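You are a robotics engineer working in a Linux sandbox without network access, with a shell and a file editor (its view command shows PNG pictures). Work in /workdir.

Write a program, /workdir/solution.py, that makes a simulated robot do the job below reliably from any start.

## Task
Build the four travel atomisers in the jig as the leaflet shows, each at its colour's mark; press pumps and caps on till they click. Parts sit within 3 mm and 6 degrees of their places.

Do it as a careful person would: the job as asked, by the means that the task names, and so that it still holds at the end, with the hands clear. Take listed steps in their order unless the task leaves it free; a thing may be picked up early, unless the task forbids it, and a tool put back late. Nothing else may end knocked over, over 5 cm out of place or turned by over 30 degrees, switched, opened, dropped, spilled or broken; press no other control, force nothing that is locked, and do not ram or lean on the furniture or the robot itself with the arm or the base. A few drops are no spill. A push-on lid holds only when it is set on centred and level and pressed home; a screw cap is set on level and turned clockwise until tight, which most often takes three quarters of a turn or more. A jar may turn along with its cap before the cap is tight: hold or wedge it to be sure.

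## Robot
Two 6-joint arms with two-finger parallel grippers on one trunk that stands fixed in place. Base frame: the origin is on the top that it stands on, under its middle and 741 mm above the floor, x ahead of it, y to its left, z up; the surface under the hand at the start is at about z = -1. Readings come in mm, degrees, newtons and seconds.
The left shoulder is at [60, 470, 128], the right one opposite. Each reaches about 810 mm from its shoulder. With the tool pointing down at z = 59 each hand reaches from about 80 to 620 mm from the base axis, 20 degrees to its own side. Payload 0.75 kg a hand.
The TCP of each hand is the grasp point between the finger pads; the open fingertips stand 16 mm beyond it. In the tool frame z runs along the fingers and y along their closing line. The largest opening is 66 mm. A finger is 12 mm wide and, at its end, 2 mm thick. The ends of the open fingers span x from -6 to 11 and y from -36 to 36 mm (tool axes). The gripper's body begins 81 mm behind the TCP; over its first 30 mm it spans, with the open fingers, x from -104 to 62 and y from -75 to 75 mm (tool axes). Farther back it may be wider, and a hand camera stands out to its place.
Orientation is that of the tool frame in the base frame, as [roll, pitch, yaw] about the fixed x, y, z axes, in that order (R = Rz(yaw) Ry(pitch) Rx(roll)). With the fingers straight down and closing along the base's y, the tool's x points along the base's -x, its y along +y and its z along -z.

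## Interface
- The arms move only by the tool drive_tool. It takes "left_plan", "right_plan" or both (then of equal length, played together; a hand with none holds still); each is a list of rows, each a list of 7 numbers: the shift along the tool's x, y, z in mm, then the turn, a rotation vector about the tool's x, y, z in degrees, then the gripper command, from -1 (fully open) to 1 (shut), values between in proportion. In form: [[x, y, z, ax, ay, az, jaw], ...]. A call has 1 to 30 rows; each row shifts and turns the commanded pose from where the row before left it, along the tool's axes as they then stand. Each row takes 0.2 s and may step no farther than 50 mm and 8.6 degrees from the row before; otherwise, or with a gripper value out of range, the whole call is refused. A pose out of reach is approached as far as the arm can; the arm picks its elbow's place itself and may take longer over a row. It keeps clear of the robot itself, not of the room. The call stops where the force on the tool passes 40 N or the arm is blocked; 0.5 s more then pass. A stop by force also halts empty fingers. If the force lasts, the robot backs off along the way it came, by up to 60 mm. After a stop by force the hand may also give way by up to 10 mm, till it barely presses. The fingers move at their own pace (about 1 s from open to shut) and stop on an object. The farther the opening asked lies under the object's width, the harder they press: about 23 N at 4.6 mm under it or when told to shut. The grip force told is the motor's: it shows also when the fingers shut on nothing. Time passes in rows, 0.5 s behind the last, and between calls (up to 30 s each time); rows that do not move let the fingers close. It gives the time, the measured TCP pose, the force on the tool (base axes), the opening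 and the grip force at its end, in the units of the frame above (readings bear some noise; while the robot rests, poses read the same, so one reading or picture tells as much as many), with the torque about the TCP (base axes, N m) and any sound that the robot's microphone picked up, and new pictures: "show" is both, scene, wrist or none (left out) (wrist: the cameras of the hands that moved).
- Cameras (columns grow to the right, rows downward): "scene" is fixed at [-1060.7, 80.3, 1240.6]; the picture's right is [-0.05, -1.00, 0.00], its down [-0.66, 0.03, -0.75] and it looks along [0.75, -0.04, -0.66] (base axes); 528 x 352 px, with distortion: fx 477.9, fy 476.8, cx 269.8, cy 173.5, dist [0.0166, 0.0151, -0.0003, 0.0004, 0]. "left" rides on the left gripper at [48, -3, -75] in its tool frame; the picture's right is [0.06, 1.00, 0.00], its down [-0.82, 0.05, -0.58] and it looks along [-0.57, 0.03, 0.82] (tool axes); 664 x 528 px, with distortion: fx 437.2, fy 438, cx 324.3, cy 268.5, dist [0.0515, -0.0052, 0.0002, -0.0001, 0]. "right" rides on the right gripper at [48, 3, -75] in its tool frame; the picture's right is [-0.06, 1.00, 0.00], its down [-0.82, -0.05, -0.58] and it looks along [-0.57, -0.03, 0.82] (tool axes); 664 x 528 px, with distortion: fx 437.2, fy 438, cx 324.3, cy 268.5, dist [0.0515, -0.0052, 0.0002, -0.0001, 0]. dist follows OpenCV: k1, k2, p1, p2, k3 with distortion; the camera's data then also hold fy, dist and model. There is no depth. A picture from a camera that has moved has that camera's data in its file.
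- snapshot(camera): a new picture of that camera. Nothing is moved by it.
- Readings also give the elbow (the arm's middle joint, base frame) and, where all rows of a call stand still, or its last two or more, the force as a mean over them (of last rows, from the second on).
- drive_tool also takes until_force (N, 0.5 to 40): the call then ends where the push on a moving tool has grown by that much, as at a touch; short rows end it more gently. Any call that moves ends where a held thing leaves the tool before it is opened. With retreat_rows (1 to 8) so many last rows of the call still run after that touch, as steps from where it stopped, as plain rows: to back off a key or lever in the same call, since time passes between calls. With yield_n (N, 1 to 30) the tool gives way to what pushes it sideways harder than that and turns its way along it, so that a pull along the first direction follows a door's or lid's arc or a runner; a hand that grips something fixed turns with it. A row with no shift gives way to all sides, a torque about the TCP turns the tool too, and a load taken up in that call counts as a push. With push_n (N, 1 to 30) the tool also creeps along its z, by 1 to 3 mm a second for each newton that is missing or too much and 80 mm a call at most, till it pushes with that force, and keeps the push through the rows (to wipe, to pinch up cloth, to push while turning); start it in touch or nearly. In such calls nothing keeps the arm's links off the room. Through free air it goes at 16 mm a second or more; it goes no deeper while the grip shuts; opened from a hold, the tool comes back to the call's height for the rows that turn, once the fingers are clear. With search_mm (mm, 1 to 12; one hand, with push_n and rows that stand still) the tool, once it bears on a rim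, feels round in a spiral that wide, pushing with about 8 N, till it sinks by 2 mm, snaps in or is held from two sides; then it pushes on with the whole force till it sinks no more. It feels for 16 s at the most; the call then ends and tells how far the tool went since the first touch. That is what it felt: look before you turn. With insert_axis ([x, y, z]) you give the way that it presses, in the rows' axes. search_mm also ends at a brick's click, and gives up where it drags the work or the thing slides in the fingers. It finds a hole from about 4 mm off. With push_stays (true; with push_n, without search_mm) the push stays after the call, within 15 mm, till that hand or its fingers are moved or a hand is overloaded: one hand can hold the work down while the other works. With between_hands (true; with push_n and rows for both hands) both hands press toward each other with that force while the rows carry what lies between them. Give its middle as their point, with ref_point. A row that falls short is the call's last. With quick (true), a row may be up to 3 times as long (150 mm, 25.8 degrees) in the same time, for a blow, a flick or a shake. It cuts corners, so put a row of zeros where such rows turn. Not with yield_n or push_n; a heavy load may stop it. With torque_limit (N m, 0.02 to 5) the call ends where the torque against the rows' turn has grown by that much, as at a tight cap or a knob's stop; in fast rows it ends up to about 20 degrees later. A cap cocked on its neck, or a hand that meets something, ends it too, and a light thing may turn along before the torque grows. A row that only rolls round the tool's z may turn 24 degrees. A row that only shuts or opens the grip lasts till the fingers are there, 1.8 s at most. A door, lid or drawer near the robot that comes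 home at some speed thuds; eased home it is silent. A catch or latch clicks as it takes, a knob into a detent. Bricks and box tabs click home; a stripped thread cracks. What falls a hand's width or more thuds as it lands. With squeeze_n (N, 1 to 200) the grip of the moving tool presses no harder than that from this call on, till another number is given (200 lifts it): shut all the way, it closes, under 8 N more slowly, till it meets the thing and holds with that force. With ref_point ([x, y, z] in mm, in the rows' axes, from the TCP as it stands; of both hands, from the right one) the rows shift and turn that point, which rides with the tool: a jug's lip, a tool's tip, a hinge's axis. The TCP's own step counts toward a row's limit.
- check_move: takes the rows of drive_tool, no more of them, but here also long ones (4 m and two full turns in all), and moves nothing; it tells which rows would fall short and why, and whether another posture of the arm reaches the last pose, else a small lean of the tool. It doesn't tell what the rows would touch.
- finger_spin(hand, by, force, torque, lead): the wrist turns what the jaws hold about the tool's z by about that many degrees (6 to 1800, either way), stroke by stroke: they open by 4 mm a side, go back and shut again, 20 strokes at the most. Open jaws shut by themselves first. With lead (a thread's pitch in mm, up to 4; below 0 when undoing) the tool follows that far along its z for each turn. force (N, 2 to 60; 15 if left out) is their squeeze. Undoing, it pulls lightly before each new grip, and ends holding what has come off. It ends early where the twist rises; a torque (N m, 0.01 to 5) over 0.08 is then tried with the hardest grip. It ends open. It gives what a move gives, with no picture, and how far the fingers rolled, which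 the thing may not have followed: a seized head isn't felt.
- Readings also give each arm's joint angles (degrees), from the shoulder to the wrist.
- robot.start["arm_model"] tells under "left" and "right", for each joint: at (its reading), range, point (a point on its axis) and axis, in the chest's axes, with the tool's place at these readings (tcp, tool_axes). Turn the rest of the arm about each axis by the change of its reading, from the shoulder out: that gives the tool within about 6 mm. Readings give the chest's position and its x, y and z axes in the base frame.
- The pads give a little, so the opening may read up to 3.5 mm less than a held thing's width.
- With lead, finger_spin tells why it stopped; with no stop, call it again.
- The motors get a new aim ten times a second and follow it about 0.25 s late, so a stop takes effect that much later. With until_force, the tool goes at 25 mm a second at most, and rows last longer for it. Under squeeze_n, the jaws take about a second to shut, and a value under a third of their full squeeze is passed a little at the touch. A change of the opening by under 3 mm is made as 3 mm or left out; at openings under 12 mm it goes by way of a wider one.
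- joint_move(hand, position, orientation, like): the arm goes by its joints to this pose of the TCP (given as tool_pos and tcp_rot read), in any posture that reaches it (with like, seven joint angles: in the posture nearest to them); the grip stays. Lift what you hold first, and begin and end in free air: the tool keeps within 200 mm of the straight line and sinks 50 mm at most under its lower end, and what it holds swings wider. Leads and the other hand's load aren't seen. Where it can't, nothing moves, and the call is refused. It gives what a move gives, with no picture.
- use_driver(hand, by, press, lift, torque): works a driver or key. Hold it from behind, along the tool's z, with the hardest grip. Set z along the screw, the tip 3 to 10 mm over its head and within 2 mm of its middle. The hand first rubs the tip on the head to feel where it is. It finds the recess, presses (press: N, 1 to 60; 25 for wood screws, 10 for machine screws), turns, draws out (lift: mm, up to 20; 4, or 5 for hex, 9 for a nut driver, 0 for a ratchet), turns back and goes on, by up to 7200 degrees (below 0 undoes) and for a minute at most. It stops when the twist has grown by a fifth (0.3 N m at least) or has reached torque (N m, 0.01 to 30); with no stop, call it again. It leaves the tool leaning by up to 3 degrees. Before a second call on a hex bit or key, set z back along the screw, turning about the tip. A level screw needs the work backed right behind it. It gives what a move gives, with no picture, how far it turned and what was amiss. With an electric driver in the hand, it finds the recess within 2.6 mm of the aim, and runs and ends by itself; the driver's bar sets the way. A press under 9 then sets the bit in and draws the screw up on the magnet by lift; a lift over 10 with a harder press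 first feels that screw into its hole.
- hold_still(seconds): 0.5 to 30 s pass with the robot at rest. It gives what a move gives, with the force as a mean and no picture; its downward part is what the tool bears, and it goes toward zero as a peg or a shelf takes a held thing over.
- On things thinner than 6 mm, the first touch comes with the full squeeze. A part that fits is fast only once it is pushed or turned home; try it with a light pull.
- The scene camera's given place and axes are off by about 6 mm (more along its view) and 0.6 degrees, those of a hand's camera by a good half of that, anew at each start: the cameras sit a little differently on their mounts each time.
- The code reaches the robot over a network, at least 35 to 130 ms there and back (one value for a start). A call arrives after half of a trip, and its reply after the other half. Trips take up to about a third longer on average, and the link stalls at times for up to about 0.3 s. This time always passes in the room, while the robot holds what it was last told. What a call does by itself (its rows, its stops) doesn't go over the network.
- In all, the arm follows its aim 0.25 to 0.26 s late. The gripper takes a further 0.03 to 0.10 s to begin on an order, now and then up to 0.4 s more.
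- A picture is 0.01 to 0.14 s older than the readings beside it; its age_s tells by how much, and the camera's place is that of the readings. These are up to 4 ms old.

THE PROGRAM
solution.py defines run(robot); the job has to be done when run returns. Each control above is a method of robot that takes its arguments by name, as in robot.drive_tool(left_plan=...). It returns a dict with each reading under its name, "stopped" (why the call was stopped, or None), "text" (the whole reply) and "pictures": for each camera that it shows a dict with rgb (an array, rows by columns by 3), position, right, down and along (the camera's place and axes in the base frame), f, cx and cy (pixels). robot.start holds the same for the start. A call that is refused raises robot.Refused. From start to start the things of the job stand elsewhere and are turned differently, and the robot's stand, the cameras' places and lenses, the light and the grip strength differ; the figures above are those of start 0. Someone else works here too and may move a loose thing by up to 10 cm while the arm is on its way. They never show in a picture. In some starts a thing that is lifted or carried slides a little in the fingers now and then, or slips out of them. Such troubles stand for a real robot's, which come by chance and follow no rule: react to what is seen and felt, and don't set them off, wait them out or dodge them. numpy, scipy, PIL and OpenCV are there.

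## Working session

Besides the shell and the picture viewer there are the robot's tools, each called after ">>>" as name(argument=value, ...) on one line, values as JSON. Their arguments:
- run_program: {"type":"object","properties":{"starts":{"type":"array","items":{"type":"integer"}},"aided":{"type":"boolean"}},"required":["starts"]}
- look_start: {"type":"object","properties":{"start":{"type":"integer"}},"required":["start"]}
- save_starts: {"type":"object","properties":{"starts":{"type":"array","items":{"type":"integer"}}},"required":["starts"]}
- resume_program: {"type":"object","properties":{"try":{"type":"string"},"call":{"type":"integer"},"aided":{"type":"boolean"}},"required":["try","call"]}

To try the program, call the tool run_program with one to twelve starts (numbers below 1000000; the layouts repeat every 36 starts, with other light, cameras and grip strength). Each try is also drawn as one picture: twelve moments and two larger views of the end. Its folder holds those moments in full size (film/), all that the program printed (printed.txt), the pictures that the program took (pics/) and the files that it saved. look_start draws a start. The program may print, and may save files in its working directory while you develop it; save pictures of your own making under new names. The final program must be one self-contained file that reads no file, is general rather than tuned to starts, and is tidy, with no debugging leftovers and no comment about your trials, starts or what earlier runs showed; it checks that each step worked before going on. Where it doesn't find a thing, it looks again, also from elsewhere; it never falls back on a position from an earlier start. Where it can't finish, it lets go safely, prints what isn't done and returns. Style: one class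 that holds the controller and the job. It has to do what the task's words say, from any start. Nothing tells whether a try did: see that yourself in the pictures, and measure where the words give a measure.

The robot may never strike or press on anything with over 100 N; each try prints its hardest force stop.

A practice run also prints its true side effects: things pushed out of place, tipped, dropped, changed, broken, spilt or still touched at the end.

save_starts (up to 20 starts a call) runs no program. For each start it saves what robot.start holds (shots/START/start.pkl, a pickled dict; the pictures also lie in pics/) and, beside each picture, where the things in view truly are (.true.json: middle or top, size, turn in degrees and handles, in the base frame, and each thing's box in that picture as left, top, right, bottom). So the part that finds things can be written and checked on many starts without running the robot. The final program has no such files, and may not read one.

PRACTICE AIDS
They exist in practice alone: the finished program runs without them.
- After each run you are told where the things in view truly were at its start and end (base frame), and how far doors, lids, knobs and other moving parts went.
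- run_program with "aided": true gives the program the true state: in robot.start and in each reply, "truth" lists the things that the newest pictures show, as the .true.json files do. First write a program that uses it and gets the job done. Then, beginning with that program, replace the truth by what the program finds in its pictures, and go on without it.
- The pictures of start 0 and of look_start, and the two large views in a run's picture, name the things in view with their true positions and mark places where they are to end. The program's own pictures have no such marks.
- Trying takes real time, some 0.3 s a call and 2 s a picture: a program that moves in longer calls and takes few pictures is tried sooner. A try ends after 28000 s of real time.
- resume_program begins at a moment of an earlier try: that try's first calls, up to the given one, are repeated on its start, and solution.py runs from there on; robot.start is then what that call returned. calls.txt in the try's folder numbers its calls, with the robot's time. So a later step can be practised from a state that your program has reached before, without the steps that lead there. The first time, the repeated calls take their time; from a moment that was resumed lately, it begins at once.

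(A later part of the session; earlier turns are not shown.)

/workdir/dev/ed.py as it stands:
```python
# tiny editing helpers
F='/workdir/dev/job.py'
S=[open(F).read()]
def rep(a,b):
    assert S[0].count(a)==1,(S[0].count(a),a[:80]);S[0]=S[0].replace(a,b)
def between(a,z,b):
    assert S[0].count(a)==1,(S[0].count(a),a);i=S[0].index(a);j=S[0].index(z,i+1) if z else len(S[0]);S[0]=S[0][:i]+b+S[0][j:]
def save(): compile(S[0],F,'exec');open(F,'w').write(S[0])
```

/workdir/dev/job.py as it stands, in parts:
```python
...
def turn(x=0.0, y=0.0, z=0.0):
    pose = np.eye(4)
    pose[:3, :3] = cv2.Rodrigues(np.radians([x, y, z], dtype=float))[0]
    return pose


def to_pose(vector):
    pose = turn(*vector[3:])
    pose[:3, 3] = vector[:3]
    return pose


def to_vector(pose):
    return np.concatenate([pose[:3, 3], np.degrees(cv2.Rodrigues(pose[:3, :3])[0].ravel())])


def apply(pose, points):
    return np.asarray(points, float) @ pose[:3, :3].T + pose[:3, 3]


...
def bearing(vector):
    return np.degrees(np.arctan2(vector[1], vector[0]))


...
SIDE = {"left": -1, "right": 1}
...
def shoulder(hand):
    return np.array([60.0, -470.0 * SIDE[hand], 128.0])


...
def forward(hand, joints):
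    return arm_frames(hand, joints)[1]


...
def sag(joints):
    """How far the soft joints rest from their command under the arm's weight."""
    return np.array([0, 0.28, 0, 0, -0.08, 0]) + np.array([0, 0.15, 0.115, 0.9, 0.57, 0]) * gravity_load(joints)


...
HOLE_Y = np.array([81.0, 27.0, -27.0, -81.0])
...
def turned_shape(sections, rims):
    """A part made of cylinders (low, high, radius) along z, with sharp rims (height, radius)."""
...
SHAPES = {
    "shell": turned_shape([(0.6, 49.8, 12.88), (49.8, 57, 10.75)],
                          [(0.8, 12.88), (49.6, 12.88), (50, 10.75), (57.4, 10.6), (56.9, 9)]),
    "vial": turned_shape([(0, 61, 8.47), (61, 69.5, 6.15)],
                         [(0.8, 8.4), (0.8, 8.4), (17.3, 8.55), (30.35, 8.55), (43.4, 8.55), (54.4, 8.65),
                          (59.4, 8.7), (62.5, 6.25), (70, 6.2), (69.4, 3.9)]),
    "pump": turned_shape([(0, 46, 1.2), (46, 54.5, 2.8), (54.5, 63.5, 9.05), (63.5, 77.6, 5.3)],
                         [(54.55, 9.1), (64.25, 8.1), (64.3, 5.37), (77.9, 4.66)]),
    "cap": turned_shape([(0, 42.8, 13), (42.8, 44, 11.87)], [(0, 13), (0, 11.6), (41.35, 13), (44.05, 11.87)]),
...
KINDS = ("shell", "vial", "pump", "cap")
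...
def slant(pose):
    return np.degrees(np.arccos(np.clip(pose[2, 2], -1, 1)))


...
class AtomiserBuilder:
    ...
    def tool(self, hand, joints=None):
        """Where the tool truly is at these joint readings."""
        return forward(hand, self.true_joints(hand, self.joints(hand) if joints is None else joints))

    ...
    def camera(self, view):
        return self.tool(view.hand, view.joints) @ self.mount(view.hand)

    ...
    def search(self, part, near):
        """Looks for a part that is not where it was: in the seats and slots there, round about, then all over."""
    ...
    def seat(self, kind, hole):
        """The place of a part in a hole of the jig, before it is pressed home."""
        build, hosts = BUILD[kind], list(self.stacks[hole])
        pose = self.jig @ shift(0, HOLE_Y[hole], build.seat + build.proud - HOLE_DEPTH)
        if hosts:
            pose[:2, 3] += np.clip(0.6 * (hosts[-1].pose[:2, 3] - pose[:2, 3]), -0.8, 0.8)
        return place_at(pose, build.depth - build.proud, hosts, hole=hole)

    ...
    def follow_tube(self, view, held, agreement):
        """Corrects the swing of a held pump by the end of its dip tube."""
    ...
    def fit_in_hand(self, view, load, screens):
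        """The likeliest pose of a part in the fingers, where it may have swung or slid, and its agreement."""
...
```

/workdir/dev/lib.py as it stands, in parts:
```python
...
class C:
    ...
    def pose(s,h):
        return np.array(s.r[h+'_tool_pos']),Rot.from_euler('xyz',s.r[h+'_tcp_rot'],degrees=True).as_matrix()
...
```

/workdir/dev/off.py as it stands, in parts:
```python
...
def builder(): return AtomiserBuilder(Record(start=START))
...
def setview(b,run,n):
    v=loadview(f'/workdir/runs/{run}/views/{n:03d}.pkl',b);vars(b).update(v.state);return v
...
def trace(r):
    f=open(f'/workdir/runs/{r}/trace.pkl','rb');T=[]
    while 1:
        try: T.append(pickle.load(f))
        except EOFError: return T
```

```bash
cd /workdir/dev && cat > t19.py <<'E'
from off import *
import re
b=builder();rows=[]
for run in sorted(sum([glob.glob(f'/workdir/runs/{a}_start*/') for a in sys.argv[1:]],[])):
    r=run.split('/')[-2];L=open(run+'log.txt').read().split('\n');st=0
    for i,l in enumerate(L):
        if 'PLAN' in l:
            m=re.search(r'PLAN  pump (\w+) (\S+) .* to (\d) ',l);st=0
            if m: hand,lean,hole=m[1],int(m[2]),int(m[3]);st=1
        m=re.search(r'^(\d+)/\d+ +hand v(\d+)',l)
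        if st==1 and m and 'sink' in L[i-1] and 'sink' in L[i+1]:
            st=0;gap=float(re.search(r'sink n\d+ (\S+)',L[i+1])[1])
            v=setview(b,r,int(m[2]));ld=b.load[hand];held=ld.held@to_pose(np.r_[np.array(re.search(r'\[(.*?)\]',l)[1].split(),float),0])
            nominal=apply(b.jig,[0,HOLE_Y[hole],3-15+35]);R=turn(z=bearing(nominal-shoulder(hand)))[:3,:3];c=apply(b.tool(hand,v.joints)@held,[0,0,39])
            near=lambda name,p:min([t for t in v.truth if t['name'].endswith(name)],key=lambda t:norm(t['centre']-p),default=None)
            tp,tv=near('pump',c),near('vial',nominal)
            if tp is None or tv is None or norm(tv['centre']-nominal)>15 or norm((c-nominal)[:2])>10: continue
            rel=np.array(tp['centre'])-tv['centre']
            rows.append((r,hand[0],lean,gap,(rel-(c-nominal))@R,(b.stacks[hole][-1].pose[:3,3]-nominal)@R,tp['tilt'],tv['tilt']))
for run in sys.argv[1:]:
 for h in 'lr':
  for ok in(1,0):
    X=[x for x in rows if (x[3]<2.8)==ok and x[0][:3]==run and x[1]==h]
    if X: A=np.array([np.r_[x[4],x[5][:2],x[6],x[7],x[2]] for x in X]);print('ok' if ok else 'FAIL',run,h,len(X),A.mean(0).round(1),A.std(0).round(1))
A=np.array([np.r_[x[4],x[5][:2],x[2]] for x in rows if x[3]<10]);print(np.corrcoef(A.T))
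for x in rows:
    if x[0][:3]==sys.argv[-1]: print(*x[:4],x[4].round(1),x[5][:2].round(1),*x[6:])
E
python t19.py 029 030
```

```text
ok 029 l 3 [ 1.1 -0.6  0.1 -1.   0.2  2.3  0.7 26.7] [ 0.8  0.4  0.6  0.3  0.8  0.5  0.5  4.7]
FAIL 029 l 1 [ 1.1  0.1  0.6 -1.4 -0.8  1.   0.  30. ] [ 0.  0.  0.  0.  0.  0.  0.  0.]
ok 029 r 34 [ 0.8 -0.1  0.9  0.4  0.7  1.9  0.4 16.9] [ 0.8  0.8  1.3  0.5  0.6  1.3  0.8  8.7]
FAIL 029 r 3 [  0.9   0.6   0.4   0.9   0.7   4.3   1.   20. ] [ 0.6  1.1  1.1  0.3  0.7  2.9  0.8  8.2]
ok 030 l 2 [ 1.8 -0.4 -1.2 -0.6  0.6  1.   0.5 21.5] [ 0.6  1.2  0.   0.1  0.7  0.   0.5  3.5]
ok 030 r 30 [ 0.9 -0.2 -1.   0.7  0.4  0.5  0.1 14.6] [ 0.7  0.5  0.7  0.6  0.4  0.5  0.3  6.8]
FAIL 030 r 17 [ 0.7 -0.3 -1.1  0.5  0.6  0.4  0.2 18.6] [  0.7   0.7   0.8   0.5   0.5   0.5   0.5  10.5]
[[ 1.   -0.31 -0.23 -0.39  0.21  0.03]
 [-0.31  1.    0.21  0.09 -0.25 -0.1 ]
 [-0.23  0.21  1.   -0.14  0.06 -0.04]
 [-0.39  0.09 -0.14  1.    0.01  0.02]
 [ 0.21 -0.25  0.06  0.01  1.    0.17]
 [ 0.03 -0.1  -0.04  0.02  0.17  1.  ]]
030_start14 r 25 4.7 [-0.6  0.9 -0.1] [ 1.1  0.7] 1 0
030_start14 r 18 5.1 [ 0.2  0.1 -0.7] [ 0.2  0.8] 0 0
030_start14 r 10 1.5 [ 1.3  0.1 -2.6] [ 0.6  0.5] 0 0
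030_start14 r 10 1.0 [ 2.1 -0.3 -1.6] [-0.7  0.7] 0 0
030_start15 r 25 0.9 [ 0.8 -0.5 -0.2] [ 0.8  0.7] 0 0
030_start15 r 18 1.1 [ 0.8  0.4 -0.7] [ 0.5 -0.2] 0 0
030_start15 r 10 0.6 [ 0.6  0.1 -0.6] [ 1.5  0.7] 1 0
030_start15 r 10 0.7 [ 0.8  0.1 -0.6] [ 0.5  0.5] 1 1
030_start16 r 10 0.8 [ 0.  -0.8 -1.1] [ 1.  -0.1] 1 0
030_start16 r 10 0.6 [ 0.5 -0.1 -1.1] [ 1.3 -0.4] 1 0
030_start16 r 10 0.6 [ 0.3  0.9 -1.1] [ 1.2  0.1] 1 0
030_start16 r 10 5.4 [-0.1 -0.  -1.2] [-0.2  0.1] 1 0
030_start17 l 25 1.0 [ 2.3 -1.5 -1.3] [-0.5  1.3] 1 0
030_start17 r 25 5.8 [ 0.7 -0.5 -1.6] [ 1.1 -0.7] 1 0
030_start17 r 18 0.3 [ 0.5  0.1 -1.3] [ 1.  -0.8] 0 0
030_start17 r 10 0.2 [-0.  -0.5 -1.1] [ 1.   0.7] 1 0
030_start18 r 32 0.7 [ 0.9  0.1 -0.2] [ 0.2  0.6] 0 0
030_start18 r 25 5.5 [ 0.4  0.1 -0.2] [ 1.   0.6] 0 0
030_start18 r 18 4.4 [ 2.   0.5  0.5] [-0.2  1. ] 0 1
030_start18 r 10 0.6 [-0.2 -1.3  0.4] [ 1.1  0.4] 0 0
030_start19 r 18 1.2 [ 0.8 -0.  -1.6] [ 0.5  0.3] 0 0
030_start19 r 10 6.0 [ 0.4 -1.4 -1.1] [ 0.7  0.8] 0 0
030_start19 r 10 1.1 [ 0.4  0.8 -1.6] [ 0.2  0.3] 1 0
030_start19 r 0 6.7 [ 1.3 -0.9 -3.2] [ 0.3  0.5] 0 0
030_start20 l 18 1.3 [ 1.2  0.8 -1.2] [-0.7 -0.1] 1 1
030_start20 r 18 0.8 [ 0.5 -0.3 -1.4] [ 0.3  0.9] 0 0
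030_start20 r 10 1.1 [ 2.3 -0.6 -2.1] [-0.3  0.3] 0 1
030_start20 r 45 5.1 [ 1.1 -0.1 -0.8] [ 0.8  0.8] 0 2
030_start21 r 25 0.6 [ 1.2 -0.5 -0.6] [ 1.  1.] 0 0
030_start21 r 10 5.0 [-0.1  0.2 -0.7] [ 0.8  0.4] 1 1
030_start21 r 10 0.8 [ 0.7  0.  -1.6] [ 0.2  0.9] 1 0
030_start21 r 10 6.4 [ 0.2  0.2 -2.4] [-0.1  0.6] 1 0
030_start22 r 18 0.2 [ 1.7 -0.9  0. ] [ 0.3  1.2] 1 1
030_start22 r 10 4.5 [ 1.   0.3 -1.3] [ 0.7  0.6] 0 0
030_start22 r 10 5.2 [ 1.5 -0.3 -1.4] [ 0.   0.8] 0 0
030_start22 r 10 0.6 [ 1.4 -0.8 -0.8] [-1.   0.5] 1 0
030_start23 r 25 5.9 [ 1.5 -1.2 -1.2] [ 0.5  0. ] 0 0
030_start23 r 18 5.1 [ 1.5 -1.2 -0.9] [ 1.1  0. ] 1 0
030_start23 r 10 1.1 [ 2.1 -0.8 -2.6] [ 0.6 -0.1] 1 0
030_start23 r 10 0.7 [ 0.   0.4 -1.1] [ 1.1 -0.3] 1 0
030_start24 r 25 0.4 [ 0.4 -0.4 -0.7] [ 1.7  0.4] 1 0
030_start24 r 18 0.9 [ 1.4 -0.8 -0.9] [ 0.6  0.3] 1 0
030_start24 r 10 0.7 [-0.2  0.3 -1.6] [ 1.9  0.3] 0 0
030_start24 r 10 0.5 [ 0.7  0.7 -0.5] [ 0.4  0.7] 1 0
030_start25 r 32 5.4 [ 0.3 -0.3 -0.9] [ 0.8  1. ] 0 0
030_start25 r 25 4.6 [ 1.1 -1.2 -1.5] [ 0.1  1.4] 1 0
030_start25 r 10 1.8 [ 1.8 -0.2 -2.2] [ 0.9  0.6] 0 0
030_start25 r 10 0.4 [ 0.9 -0.  -0.4] [ 0.5  0.1] 0 0
030_start25 r 32 -0.2 [ 1.1 -0.1  0.2] [ 0.8  1. ] 1 0
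```

```bash
cd /workdir/dev && cat > t20.py <<'E'
# bias of held parts (truth minus estimate) relative to the host shell, at hover
from off import *
import re
b=builder();rows=[]
for run in sorted(sum([glob.glob(f'/workdir/runs/{a}_start*/') for a in sys.argv[1:]],[])):
    r=run.split('/')[-2];L=open(run+'log.txt').read().split('\n');st=0
    for i,l in enumerate(L):
        if 'PLAN' in l:
            m=re.search(r'PLAN \w* (\w+) (\w+) (\S+) .* to (\d) ',l);st=0
            if m: kind,hand,lean,hole=m[1],m[2],int(m[3]),int(m[4]);st=1
        m=re.search(r'^(\d+)/\d+ +hand v(\d+)',l)
        if st and m: st+=1
        if st==3:
            st=0
            v=setview(b,r,int(m[2]));ld=b.load[hand];held=ld.held@to_pose(np.r_[np.array(re.search(r'\[(.*?)\]',l)[1].split(),float),0])
            near=lambda name,p:min([t for t in v.truth if t['name'].endswith(name)],key=lambda t:norm(t['centre']-p),default=None)
            c=apply(b.tool(hand,v.joints)@held,[0,0,SHAPES[kind].length/2]);G=[]
            for h,s in enumerate(b.stacks):
                nom=apply(b.jig,[0,HOLE_Y[h],-15+29]);t=near('shell',nom)
                if s and t and norm(t['centre']-nom)<15: G.append(t['centre']-nom)
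            t=near(kind,c)
            if not G or t is None: continue
            R=turn(z=bearing(c-b.camera(v)[:3,3]))[:3,:3]
            rows.append((kind,r,(t['centre']-c-np.mean(G,0))@R))
for k in KINDS:
    A=np.array([x[2] for x in rows if x[0]==k and norm(x[2])<6]);print(k,len(A),A.mean(0),A.std(0))
E
python t20.py 030
```

```text
shell 36 [-0.01 -0.33  0.58] [ 0.67  0.62  0.72]
vial 47 [ 0.22 -0.3   0.2 ] [ 0.65  0.73  0.73]
pump 50 [ 1.07 -0.13 -0.7 ] [ 0.41  0.7   0.63]
cap 50 [-0.17 -0.03  0.26] [ 0.57  0.74  0.38]
```

```bash
cd /workdir/dev && cat > t21.py <<'E'
# refit held pumps with scaled models
from off import *
import re,job
b=builder();C=[]
for run in sorted(sum([glob.glob(f'/workdir/runs/{a}_start*/') for a in ('029','030')],[])):
    r=run.split('/')[-2];L=open(run+'log.txt').read().split('\n');st=0
    for i,l in enumerate(L):
        if 'PLAN' in l:
            m=re.search(r'PLAN \w* (pump) (\w+) (\S+) .* to (\d) ',l);st=0
            if m: kind,hand,lean,hole=m[1],m[2],int(m[3]),int(m[4]);st=1
        m=re.search(r'^(\d+)/\d+ +hand v(\d+)',l)
        if st and m: st+=1
        if st==3: st=0;C.append((r,int(m[2]),hand))
for sc,dz in[(1,0),(1.013,0),(1.02,0)]:
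    SHAPES['pump']=turned_shape([(0, 46, 1.2), (46, 54.5, 2.8), (54.5, 63.5, 9.05*sc), (63.5, 77.6, 5.3*sc)],[(64+(h-64)*sc,r*sc) for h,r in[(54.55, 9.1), (64.25, 8.1), (64.3, 5.37), (77.9, 4.66)]])
    rows=[]
    for r,n,hand in C[::2]:
        v=setview(b,r,n);ld=b.load[hand]
        held,ag=b.fit_in_hand(v,ld,[]);held=b.follow_tube(v,held,ag)
        near=lambda name,p:min([t for t in v.truth if t['name'].endswith(name)],key=lambda t:norm(t['centre']-p),default=None)
        P=b.tool(hand,v.joints)@held;c=apply(P,[0,0,39]);G=[]
        for h,s in enumerate(b.stacks):
            nom=apply(b.jig,[0,HOLE_Y[h],-15+29]);t=near('shell',nom)
            if s and t and norm(t['centre']-nom)<15: G.append(t['centre']-nom)
        t=near('pump',c)
        if not G or t is None: continue
        R=turn(z=bearing(c-b.camera(v)[:3,3]))[:3,:3]
        rows.append(np.r_[(t['centre']-c-np.mean(G,0))@R,ag,slant(P)-t['tilt'],57.3*(P[:3,2]@R)[0]*(t['tilt']==0)])
    A=np.array(rows);print(sc,len(A),A.mean(0),A.std(0))
E
time python t21.py
```

```text
1 48 [ 0.93 -0.04 -0.62  0.81  0.23 -0.01] [ 1.79  0.87  0.63  0.09  2.58  0.16]
1.013 48 [ 0.05 -0.03  0.27  0.82  0.27 -0.04] [ 1.87  0.96  0.85  0.1   2.51  0.33]
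1.02 48 [ 0.33 -0.15  0.55  0.82  0.51 -0.04] [ 3.01  0.81  0.9   0.09  3.44  0.41]
real	0m44.235s
user	0m41.567s
sys	0m2.856s
```

```bash
cd /workdir/dev && cat > e1.py <<'E'
from ed import *
rep("""(54.5, 63.5, 9.05), (63.5, 77.6, 5.3)],
                         [(54.55, 9.1), (64.25, 8.1), (64.3, 5.37), (77.9, 4.66)]),""","""(54.5, 63.5, 9.16), (63.5, 77.8, 5.36)],
                         [(54.45, 9.2), (64.25, 8.2), (64.3, 5.43), (78.05, 4.72)]),""")
rep("np.clip(0.6 * (hosts[-1].pose[:2, 3] - pose[:2, 3]), -0.8, 0.8)","np.clip(0.35 * (hosts[-1].pose[:2, 3] - pose[:2, 3]), -0.6, 0.6)")
save()
E
python e1.py; ./lg 030_start20 160 176 200;  ./lg 030_start20 505 620 150
```

```text
161 see v50 teal shell True 0.90 [-0.4 0.3 0.7] [244.9 29.1 31.5]/0 T[242, 31, 30]/0
161 DUMP shell2 cpu 29
161 PLAN gold shell left 25 cost 1.0 0.1 room 9 15 to 1 [244.5 82.8] 0 [-18 -11 146 9 69 -156] [65 8 119 -2 27 2]
164 see v51 gold shell True 0.93 [0.1 0.7 0.7] [200.8 476. 25.9]/0 T[198, 477, 24]/0
166 see v52 gold shell True 0.78 [-0.3 -0.2 -0.2] [200.5 475.8 25.7]/0 T[198, 477, 24]/0
167 !! ["left hand out of reach, approached as far as the arm can: row 2 (row 2: the arm would meet the robot's body; short by 4.0 mm and 0.0 degrees)"]
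506 hand v96 0.79 [1.2 0.1 -0.3 0. -0.8] 16.4 [244.9 135.5 70.6]/1 T[242, 137, 69]/1
509 sink n2 0.6 [-1.1 1.1 2.6 0.2 0.4] F[-2. 3. 4.] T[241, 139, 41]/1
509 INSERT True [-1.1 1.1 2.6 0.2 0.4] F[-2. 3. 4.] T[241, 139, 41]/1
513 see v97 vial True 0.73 [-0.5 1. 0.6] [243.2 137.8 40.6]/0 T[240, 139, 39]/0
513 DUMP vial0 cpu 46
513 PLAN pump left 32 cost 1.0 0.6 room 12 39 to 0 [243.4 137.4] 0 [68 36 69 -2 42 2] [62 -7 131 -2 25 2]
515 see v98 pump True 0.76 [-0.5 0.3 0.9] [301.7 -104.4 42.]/0 T[298, -103, 40]/0
517 see v99 pump True 0.81 [-0. 0.1 -0.1] [301.7 -104.3 41.9]/0 T[298, -103, 40]/0
528 align n9 1.0 sink n1 0.4 
531 hand v100 0.37 [0. 0. 0. 0. 0.] 9.8 [309.8 -102.1 122.9]/0 T[303, -102, 121]/5
533 hand v101 0.43 [0. 0. 0. 0. 0.] 9.8 [241.9 136.8 137.4]/1 T[236, 137, 135]/5
541 align n2 0.7 sink n5 7.4 [-1.5 8.7 59.4 3.7 1.4] F[-6. 8. 4.] T[243, 140, 112]/9
541 PECK
543 hand v102 0.45 [-25.9 -3.7 11.4 0.7 23.5] 9.8 [243. 148.7 126.2]/25 T[244, 141, 116]/9
543 INSERT False [-27.3 4.8 74.7 4.8 24.6] F[3. -6. -3.] T[244, 141, 116]/9
547 hand v103 0.51 [-2.3 0.7 -0.7 1.6 0.9] 9.8 [246.6 135.8 139.5]/3 T[229, 134, 135]/24
562 align n6 0.4 sink n8 -0.3 [0.5 0.7 51.7 -0.9 -2.2] F[-5. 4. 2.] T[228, 134, 103]/27
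564 hand v104 0.92 [30. 1.6 1.5 2.8 -25.2] 9.8 [230.6 133.7 87.8]/26 T[226, 135, 86]/25
564 INSERT False [30.3 2. 36.5 2.9 -25.4] F[8. -5. 3.] T[226, 135, 86]/25
568 hand v105 0.78 [-0.2 0.6 0.1 0.5 0.] 9.8 [243.6 139.4 133.6]/2 T[241, 140, 131]/2
585 align n12 3.3 sink n4 9.1 [3.8 11.5 61.1 10.9 0.4] F[-3. 9. 4.] T[246, 137, 113]/10
587 hand v106 0.79 [-2.2 -0.1 -0.2 -0. 2.1] 9.8 [249.6 138.7 116.5]/12 T[248, 140, 114]/11
587 INSERT False [-0.3 13.6 62.2 11.4 2.7] F[3. -4. -7.] T[248, 140, 114]/11
590 hand v107 0.75 [0.4 -0.9 -0.1 -0.8 -0.2] 9.8 [246.5 137.2 136.3]/1 T[245, 138, 134]/0
608 align n12 2.4 sink n5 0.6 [5.7 10.8 52.6 9.5 -1.3] F[-1. 6. 0.] T[249, 139, 105]/10
610 hand v108 0.77 [-0.6 1.1 0.1 0.9 0.5] 9.8 [251.9 136.8 99.3]/2 T[250, 138, 97]/2
610 INSERT False [6.6 5.7 44.3 1.6 -1.4] F[7. -9. 7.] T[250, 138, 97]/2
613 hand v109 0.75 [0.7 0. 0.1 -0. -0.8] 9.8 [245.8 137.4 136.5]/1 T[244, 139, 134]/1
```

```bash
cd /workdir/dev && cat > t22.py <<'E'
from off import *
for s in range(14,26):
    T=trace(f'030_start{s}')
    for hand in SIDE:
        A=np.array([q1-c1-sag(q1) for n,h,st,q0,c0,q1,c1,dr,k in T if st[-2]=='travel' and h==hand])
        if s in(14,15,20,21) or abs(A).max()>2.5: print(s,hand[0],len(A),A.mean(0),np.percentile(abs(A),90,axis=0),abs(A).max(0))
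T=trace('030_start20')
for n,h,st,q0,c0,q1,c1,dr,k in T:
    if 165<n<185: print(n,st[-2],q1-c1-sag(q1),to_vector(inv(forward(h,c1+sag(q1)))@forward(h,q1)))
E
python t22.py; sed -n 166,170p ../runs/030_start20/calls.txt | cut -c1-250; grep -h "hand v" ../runs/030_*/log.txt | awk '{print $4}' | sort -n | head -30 | tr '\n' ' '
```

```text
14 l 78 [-0.04 -0.03  0.04  0.01 -0.02 -0.02] [ 0.43  1.51  1.06  0.52  0.7   0.6 ] [ 1.2   1.82  1.55  1.16  1.05  1.11]
14 r 125 [ 0.11  0.16 -0.23  0.15  0.26  0.28] [ 0.52  1.53  1.26  0.56  0.95  0.8 ] [ 1.33  1.78  1.76  0.88  1.43  1.61]
15 l 87 [ 0.01 -0.2   0.11 -0.07  0.02  0.07] [ 0.38  1.39  1.06  0.47  0.68  0.51] [ 0.69  1.55  1.41  0.93  0.91  1.14]
15 r 95 [-0.13 -0.18 -0.1  -0.    0.24 -0.14] [ 0.49  1.41  1.05  0.42  0.93  0.69] [ 1.11  1.91  1.6   0.77  1.27  1.97]
17 r 94 [-0.21 -0.05 -0.15  0.08  0.24 -0.22] [ 0.86  1.65  1.24  0.56  1.09  0.99] [ 1.12  2.55  2.62  1.    1.54  1.74]
20 l 126 [ 0.55 -0.3  -0.1  -1.09  0.25  1.07] [ 1.16  1.5   1.02  2.37  0.85  2.2 ] [ 2.01  2.6   1.76  4.24  1.56  4.69]
20 r 113 [-0.18 -0.32  0.2   0.13  0.16 -0.15] [ 0.52  1.69  1.17  0.51  0.82  0.62] [ 1.25  2.08  2.38  0.74  1.81  1.33]
21 l 100 [ 0.13 -0.13 -0.03 -0.    0.18  0.11] [ 0.44  1.63  1.09  0.47  0.82  0.67] [ 1.35  2.18  2.05  1.12  1.34  1.2 ]
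21 r 101 [-0.13  0.1  -0.42 -0.01  0.35 -0.16] [ 0.76  1.4   1.35  0.56  0.9   0.89] [ 1.38  1.94  1.8   1.74  1.73  2.87]
166 look [-0.08 -0.93 -0.27  0.04  0.42  0.34] [-0.31  0.51 -3.9  -0.42  0.67 -0.23]
168 glide [ 0.04  0.08  0.14 -0.15 -0.   -0.12] [-0.41 -0.81  0.92  0.24 -0.13  0.16]
169 nudge [-0.02 -0.25  0.14 -0.13  0.34  0.17] [-1.47 -1.19 -0.03  0.19 -0.17 -0.14]
170 nudge [ 0.05 -0.68  0.14 -0.11  0.03 -0.16] [-0.63 -0.4  -1.11 -0.11  0.49  0.32]
171 nudge [ 0.11 -0.68  0.1  -0.1   0.2  -0.01] [-1.11 -0.37 -1.26 -0.04  0.37  0.23]
172 nudge [ 0.17 -1.02  0.16 -0.15  0.11  0.04] [-1.08 -0.28 -1.89 -0.13  0.73  0.3 ]
173 nudge [ 0.22 -0.87  0.18 -0.05  0.14  0.27] [-1.48 -0.05 -1.34 -0.12  0.51  0.05]
174 nudge [ 0.22 -0.55  0.1  -0.17  0.14  0.12] [-0.96 -0.36 -0.85  0.1   0.35  0.2 ]
175 nudge [ 0.19 -1.06  0.16 -0.13  0.1   0.21] [-1.14 -0.17 -1.95 -0.15  0.76  0.15]
176 nudge [ 0.18 -0.71  0.17 -0.09  0.18  0.07] [-1.45 -0.37 -0.95 -0.    0.36  0.21]
177 nudge [ 0.08 -0.6   0.1  -0.14  0.1   0.09] [-0.69 -0.43 -1.09 -0.03  0.41  0.11]
178 nudge [ 0.13 -1.04  0.15 -0.16  0.11  0.16] [-0.98 -0.35 -2.   -0.15  0.76  0.15]
179 nudge [ 0.08 -1.29  0.14 -0.14  0.13  0.14] [-0.99 -0.25 -2.75 -0.3   0.95  0.16]
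180 nudge [ 0.08 -1.44  0.14 -0.14  0.13  0.14] [-1.   -0.18 -3.15 -0.36  1.09  0.19]
181 nudge [ 0.08 -1.59  0.14 -0.14  0.13  0.14] [-1.01 -0.11 -3.55 -0.43  1.22  0.21]
182 nudge [ 0.08 -1.74  0.14 -0.14  0.13  0.14] [-1.02 -0.04 -3.96 -0.5   1.35  0.24]
183 pick [ 0.26 -1.64  0.14 -0.1   0.14  0.26] [-1.38  0.31 -3.56 -0.4   1.25  0.24]
184 glide [-0.01 -0.59  0.64  0.25 -0.22 -0.12] [-2.2  -0.53  1.78 -0.3   0.04  0.06]
166 271.1 s drive_tool
167 272.1 s drive_tool
168 272.9 s joint_move
169 273.7 s drive_tool
170 274.5 s drive_tool
0.37 0.43 0.45 0.51 0.61 0.62 0.63 0.63 0.64 0.65 0.66 0.66 0.66 0.67 0.67 0.68 0.68 0.68 0.68 0.69 0.69 0.69 0.70 0.70 0.70 0.70 0.70 0.70 0.70 0.70 
```

```bash
cd /workdir/dev && cat > t22.py <<'E'
from off import *
T=trace('030_start20')
for n,h,st,q0,c0,q1,c1,dr,k in T:
    if 120<n<560 and h=='left' and st[-2]=='look' or 515<n<530: print(n,st[-2],q1.round(),q1-c1-sag(q1),to_vector(forward(h,q1)@inv(forward(h,c1+sag(q1))))[3:],dr)
E
python t22.py | cut -c1-200
```

```text
130 look [70. 29. 73. -3. 69.  2.] [-0.03  1.16  0.42  0.01 -0.18  0.03] [ 1.31  0.48  0.06] [-0.07 -0.18  0.14  0.1  -0.    0.14]
132 look [ 93. -27. 143.  -3.  55.   2.] [-0.14  0.7  -0.38 -0.12 -0.15  0.16] [ 0.17 -0.08  0.24] [-0.07 -0.18  0.14  0.1  -0.    0.14]
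134 look [ 93. -22. 146.  -3.  47.   2.] [ 0.19 -0.79 -0.37 -0.17  0.18  0.29] [-1.   -0.05  0.  ] [-0.07 -0.14  0.14  0.1  -0.    0.14]
141 look [ 93. -21. 144.  -3.  48.   2.] [-0.02  0.75  0.42  0.11 -0.23 -0.32] [ 0.95 -0.   -0.25] [ 0.07  0.04  0.14 -0.04 -0.26  0.14]
145 look [68. 21. 88. -3. 62.  1.] [-0.07 -1.05 -0.47  0.07  0.35 -0.25] [-1.09 -0.41 -0.13] [ 0.07  0.04  0.14 -0.04 -0.26  0.14]
161 look [68. 19. 88. -2. 64.  2.] [ 0.17  1.19  0.2  -0.01 -0.02  0.1 ] [ 1.26  0.52 -0.07] [ 0.06  0.12  0.14 -0.14 -0.05  0.  ]
164 look [ -21.  -16.  137.    8.   82. -156.] [ 0.2   0.32 -0.39 -0.16 -0.    0.56] [ 0.33  0.14  0.23] [ 0.06  0.12  0.14 -0.14 -0.05  0.  ]
166 look [ -19.  -14.  143.    9.   75. -156.] [-0.08 -0.93 -0.27  0.04  0.42  0.34] [ 0.3  -0.68  0.36] [ 0.06  0.02  0.14 -0.14 -0.05  0.  ]
185 look [ -18.  -15.  142.   10.   79. -155.] [-0.1  -0.65  0.44  0.21 -0.07 -0.24] [-0.15 -0.38  0.02] [ 0.09 -0.12  0.14 -0.14 -0.01  0.  ]
189 look [ 61.   3. 118.  13.  33. -29.] [ 0.55 -1.4  -0.15 -2.06  0.02  1.58] [-0.63 -1.57 -0.23] [ 0.09 -0.12  0.14 -0.14 -0.01  0.  ]
212 look [ 60.  -1. 121.  11.  35. -27.] [ 0.69  0.5  -0.22 -1.83 -0.44  1.57] [ 0.5  -0.8  -0.11] [ 0.56 -0.23  0.14 -0.8   0.03  0.8 ]
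215 look [ -9. -14. 131.  -2.  53.   2.] [ 0.32 -0.38 -0.42 -0.25 -0.28  0.12] [ 0.37 -1.05 -0.32] [ 0.56 -0.23  0.14 -0.8   0.03  0.8 ]
217 look [ -9.  -9. 133.  -2.  46.   2.] [ 0.09 -1.7  -0.46 -0.09  0.34  0.36] [ 0.31 -1.81  0.23] [ 0.56 -0.37  0.14 -0.8   0.03  0.8 ]
233 look [-10. -10. 132.  -1.  48.   1.] [ 0.2  -0.5   0.26 -0.5   0.34  0.67] [ 0.29  0.15  0.19] [ 0.47 -0.51  0.14 -0.66  0.06  0.8 ]
237 look [ 61.   5. 112.  -2.  54.   2.] [ 0.29 -0.84 -0.82 -1.36  0.42  0.68] [-0.57 -1.58 -0.24] [ 0.47 -0.51  0.14 -0.66  0.06  0.8 ]
253 look [ 61.   2. 112.  -3.  59.   2.] [ 0.46  0.85 -0.07 -1.11  0.32  0.8 ] [ 1.38 -0.27 -0.09] [ 0.65 -0.27  0.   -0.8   0.04  0.8 ]
255 look [ 47.  -7. 120.  -3.  49.   3.] [ 0.86  0.64 -0.77 -1.56  0.18  1.4 ] [ 0.7  -0.73 -0.14] [ 0.65 -0.27  0.   -0.8   0.04  0.8 ]
257 look [ 47.  -3. 122.  -3.  43.   3.] [ 0.48 -1.15 -0.74 -1.78  0.54  1.83] [-0.31 -1.71  0.4 ] [ 0.65 -0.25  0.   -0.8   0.04  0.8 ]
272 look [ 49.  -3. 116. -10.  50.   6.] [ 0.45  0.68  0.1  -1.56  0.16  1.2 ] [ 1.32 -0.3   0.1 ] [ 0.41 -0.35  0.   -0.8   0.55  0.8 ]
275 look [ 71.  23.  75.  -5.  65. -14.] [ 0.12 -0.85 -0.02 -1.26  0.06  0.67] [-0.47 -1.27  0.34] [ 0.41 -0.35  0.   -0.8   0.55  0.8 ]
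286 look [ 71.  25.  81.  -5.  58. -13.] [ 0.63  1.35 -0.94 -1.45  0.58  1.02] [ 1.23 -0.75 -0.01] [ 0.38 -0.06 -0.28 -0.8   0.33  0.68]
292 look [ 71.  21.  83.  -6.  60. -14.] [ 0.17  1.06  0.21 -1.22  0.11  0.71] [ 1.56 -0.5   0.24] [ 0.48 -0.07 -0.28 -0.8   0.33  0.8 ]
294 look [ 42.  -8. 120.  -3.  59.   3.] [ 1.1   0.25 -0.69 -1.53  0.32  1.44] [ 0.77 -0.91 -0.23] [ 0.48 -0.07 -0.28 -0.8   0.33  0.8 ]
296 look [ 41.  -4. 122.  -3.  52.   2.] [ 0.94 -1.47 -0.33 -1.62  0.17  1.89] [-0.26 -2.02  0.15] [ 0.48 -0.21 -0.28 -0.8   0.33  0.8 ]
305 look [ 41.  -5. 118.  -5.  58.   3.] [ 0.6   0.26  0.46 -1.14 -0.01  0.83] [ 1.12 -0.12 -0.23] [ 0.48 -0.52 -0.28 -0.8   0.21  0.8 ]
308 look [ 69.  20.  80.  -6.  74. -11.] [ 0.19 -0.78  0.11 -1.26  0.11  0.87] [-0.19 -1.29  0.47] [ 0.48 -0.52 -0.28 -0.8   0.21  0.8 ]
324 look [ 71.  21.  81.  -8.  71. -11.] [ 0.46  1.15 -0.3  -0.86  0.3   0.83] [ 1.22 -0.34  0.23] [ 0.45 -0.03 -0.28 -0.8   0.28  0.8 ]
327 look [ 68.  19.  80.  -3.  73. -12.] [ 0.71  1.04 -0.42 -1.52  0.09  0.93] [ 1.13 -1.02 -0.03] [ 0.45 -0.03 -0.28 -0.8   0.28  0.8 ]
338 look [ 69.  20.  83.  -5.  69. -12.] [ 0.49  1.19 -0.38 -0.81  0.53  0.76] [ 1.44 -0.17  0.14] [ 0.54  0.09 -0.28 -0.8   0.42  0.8 ]
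353 look [ 71.  20.  83.  -9.  70. -13.] [ 0.4   1.3  -0.28 -0.73  0.23  0.71] [ 1.29 -0.2   0.19] [ 0.38  0.12 -0.28 -0.8   0.22  0.8 ]
356 look [ 68.  19.  79.  -2.  74. -13.] [ 0.74 -0.99  0.24 -1.5  -0.01  0.46] [-0.17 -1.61 -0.51] [ 0.38  0.12 -0.28 -0.8   0.22  0.8 ]
372 look [ 70.  20.  81.  -7.  71. -13.] [ 0.47  1.41 -0.23 -1.31  0.39  0.73] [ 1.81 -0.59  0.03] [ 0.48  0.19 -0.14 -0.8   0.19  0.8 ]
383 look [ 71.  20.  81.  -9.  71. -13.] [ 0.43  1.   -0.09 -0.96  0.09  0.8 ] [ 1.12 -0.51  0.18] [ 0.41  0.07 -0.14 -0.8   0.11  0.8 ]
386 look [ 68.  19.  81.  -2.  72. -13.] [ 0.67  1.14 -0.42 -1.39  0.03  0.57] [ 1.18 -0.91 -0.32] [ 0.41  0.07 -0.14 -0.8   0.11  0.8 ]
395 look [ 68.  19.  83.  -3.  69. -14.] [ 0.44  1.46 -0.19 -0.85  0.24  0.79] [ 1.63 -0.1   0.18] [ 0.47  0.25 -0.14 -0.8   0.25  0.8 ]
409 look [ 70.  19.  83.  -6.  70. -14.] [ 0.43  0.92 -0.24 -1.35  0.18  0.81] [ 1.16 -0.86  0.12] [ 0.4   0.14 -0.28 -0.8   0.15  0.8 ]
412 look [ 68.  17.  84.  -1.  69. -14.] [ 0.77  0.99 -0.36 -1.8   0.15  0.74] [ 1.34 -1.2  -0.37] [ 0.4   0.14 -0.28 -0.8   0.15  0.8 ]
421 look [ 68.  19.  89.  -1.  61. -14.] [ 0.64 -0.73 -0.59 -1.69  0.35  1.11] [-0.36 -1.66 -0.1 ] [ 0.42  0.15 -0.28 -0.8   0.17  0.8 ]
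428 look [ 68.  17.  88.  -2.  66. -14.] [ 0.41  1.19  0.06 -0.98  0.11  0.46] [ 1.59 -0.28 -0.19] [ 0.42  0.1  -0.28 -0.8   0.17  0.8 ]
430 look [ 36. -14. 126.  -3.  58.   3.] [ 0.88  0.91 -0.64 -1.3  -0.25  1.07] [ 0.82 -0.6  -0.32] [ 0.42  0.1  -0.28 -0.8   0.17  0.8 ]
432 look [ 34. -11. 129.  -3.  52.   1.] [ 0.8  -1.25 -0.62 -1.3   0.35  1.37] [-0.11 -1.81 -0.07] [ 0.42 -0.04 -0.28 -0.8   0.17  0.8 ]
442 look [ 35. -12. 124.  -5.  59.   3.] [ 0.58  0.34 -0.08 -1.21  0.3   0.98] [ 1.08 -0.14 -0.06] [ 0.42 -0.29 -0.28 -0.8   0.11  0.8 ]
445 look [ 73.  26.  70. -17. 100. -35.] [ 0.4  -1.08  0.6  -0.92 -0.06  0.91] [-0.41 -1.35  0.32] [ 0.42 -0.29 -0.28 -0.8   0.11  0.8 ]
453 look [ 73.  28.  76. -16.  92. -33.] [ 0.51  1.4  -1.14 -1.06  1.    0.59] [ 1.38 -0.87  0.06] [ 0.32 -0.15 -0.28 -0.8   0.53  0.66]
457 look [68. 10. 93. -7. 69. -9.] [ 0.75  1.05 -0.98 -1.22  0.86  0.69] [ 1.23 -0.69 -0.26] [ 0.32 -0.12 -0.28 -0.8   0.53  0.66]
466 look [ 67.  12. 100.  -7.  60.  -8.] [ 0.59  0.03 -0.7  -1.43  0.54  1.07] [ 0.26 -1.19 -0.01] [ 0.5   0.07 -0.28 -0.8   0.39  0.8 ]
474 look [68.  9. 98. -8. 65. -7.] [ 0.41  0.96  0.09 -1.35  0.33  0.91] [ 1.63 -0.6   0.14] [ 0.6  -0.06 -0.28 -0.8   0.39  0.8 ]
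476 look [ 28. -20. 131.  -3.  59.   2.] [ 0.87 -0.47 -0.28 -1.07  0.4   0.76] [ 0.6  -0.74 -0.5 ] [ 0.6  -0.06 -0.28 -0.8   0.39  0.8 ]
478 look [ 26. -17. 134.  -2.  53.   0.] [ 0.63 -1.54 -0.64 -0.99  0.86  0.99] [ 0.06 -1.53 -0.11] [ 0.6  -0.2  -0.28 -0.8   0.39  0.8 ]
490 look [ 26. -18. 130.  -3.  58.   2.] [ 0.27 -0.25  0.3  -0.74  0.19  0.42] [ 0.65 -0.08 -0.13] [ 0.39 -0.8  -0.28 -0.8   0.46  0.8 ]
493 look [ 63.   1. 106.  -4.  66. -10.] [ 0.62 -0.95  0.16 -1.16  0.63  1.53] [ 0.2  -0.92  0.6 ] [ 0.39 -0.8  -0.28 -0.8   0.46  0.8 ]
506 look [ 63.   3. 111.  -4.  57. -10.] [ 0.79 -0.09 -1.02 -1.37  0.91  1.24] [ 0.27 -1.08 -0.09] [ 0.51 -0.07 -0.28 -0.8   0.44  0.8 ]
513 look [ 63.   1. 109.  -5.  63.  -9.] [ 0.28  0.91 -0.01 -1.03  0.11  0.9 ] [ 1.23 -0.32  0.28] [ 0.51 -0.09 -0.28 -0.8   0.44  0.8 ]
515 look [68. 28. 75. -3. 46.  2.] [ 0.14 -0.95 -0.24 -1.41  0.77  0.66] [-0.02 -1.13  0.13] [ 0.51 -0.09 -0.28 -0.8   0.44  0.8 ]
516 glide [68. 33. 72. -3. 44.  2.] [ 0.19 -0.99 -0.35 -1.57  0.87  1.  ] [-0.08 -1.12  0.28] [ 0.51 -0.09 -0.28 -0.8   0.44  0.8 ]
517 look [68. 33. 72. -3. 44.  2.] [ 0.2  -0.95 -0.42 -1.57  0.9   1.01] [-0.09 -1.12  0.28] [ 0.51  0.04 -0.28 -0.8   0.44  0.8 ]
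518 glide [68. 36. 70. -3. 43.  2.] [ 0.22 -1.19  0.11 -1.62  0.72  0.91] [ 0.05 -1.16  0.14] [ 0.51  0.04 -0.28 -0.8   0.44  0.8 ]
519 nudge [68. 36. 70. -4. 43.  3.] [ 0.19 -0.43 -0.35 -1.71  0.29  1.17] [-0.1  -1.17  0.36] [ 0.51  0.06 -0.28 -0.8   0.44  0.8 ]
520 nudge [68. 36. 69. -5. 43.  3.] [ 0.11 -0.44 -0.3  -1.66  0.45  1.06] [ 0.07 -1.1   0.38] [ 0.46  0.06 -0.28 -0.8   0.44  0.8 ]
521 nudge [68. 36. 70. -5. 43.  3.] [-0.01 -0.49 -0.25 -1.18  0.07  0.85] [-0.4  -0.91  0.43] [ 0.4   0.06 -0.28 -0.8   0.44  0.8 ]
522 nudge [69. 36. 69. -6. 44.  3.] [ 0.06 -0.47 -0.31 -1.31  0.59  0.59] [ 0.13 -0.99  0.14] [ 0.32  0.06 -0.28 -0.8   0.37  0.8 ]
523 nudge [69. 36. 70. -6. 43.  3.] [-0.07 -0.43 -0.22 -1.    0.01  0.7 ] [-0.42 -0.8   0.39] [ 0.29  0.06 -0.28 -0.8   0.51  0.67]
524 nudge [69. 36. 70. -6. 43.  3.] [ 0.04 -0.48 -0.32 -1.28 -0.06  0.73] [-0.54 -1.12  0.23] [ 0.26  0.06 -0.28 -0.8   0.37  0.67]
525 nudge [69. 36. 69. -7. 43.  3.] [ 0.11 -0.45 -0.3  -1.6  -0.14  1.16] [-0.58 -1.23  0.43] [ 0.24  0.06 -0.28 -0.8   0.31  0.67]
526 nudge [69. 36. 69. -7. 44.  3.] [-0.01 -0.46 -0.31 -0.92  0.44  0.5 ] [-0.12 -0.73  0.25] [ 0.26  0.06 -0.28 -0.8   0.24  0.8 ]
527 nudge [69. 36. 70. -8. 43.  3.] [ 0.13 -0.49 -0.22 -1.51  0.45  0.99] [ 0.01 -1.01  0.37] [ 0.22  0.06 -0.28 -0.8   0.38  0.66]
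528 nudge [69. 36. 70. -9. 43.  3.] [ 0.18 -1.01 -0.28 -1.38  0.22  0.81] [-0.75 -1.27  0.15] [ 0.25  0.06 -0.28 -0.8   0.31  0.8 ]
529 pick [69. 36. 70. -9. 43.  3.] [ 0.22 -0.99 -0.27 -1.34  0.2   0.91] [-0.78 -1.19  0.2 ] [ 0.16  0.13 -0.28 -0.8   0.31  0.8 ]
531 look [69. 34. 59. -8. 56.  1.] [ 0.27  1.23 -0.01 -0.98  0.06  0.36] [ 1.45 -0.29  0.01] [ 0.16  0.07 -0.28 -0.8   0.31  0.8 ]
533 look [ 61. -15. 121.   4.  42. -21.] [ 1.2   0.42 -0.53 -2.48  0.24  2.34] [ 0.81 -0.86  0.07] [ 0.16  0.07 -0.28 -0.8   0.31  0.8 ]
543 look [ 63. -13. 124.  -4.  38. -14.] [ 0.69  0.59 -0.31 -2.03  0.48  1.73] [ 1.1  -0.57  0.09] [ 0.5  -0.03 -0.28 -0.8   0.45  0.8 ]
547 look [  40.   21.   88.   42.  105. -131.] [ 0.28 -1.67 -0.66 -0.39  0.    0.98] [-0.43 -1.84  0.15] [ 0.5  -0.03 -0.28 -0.8   0.45  0.8 ]
```

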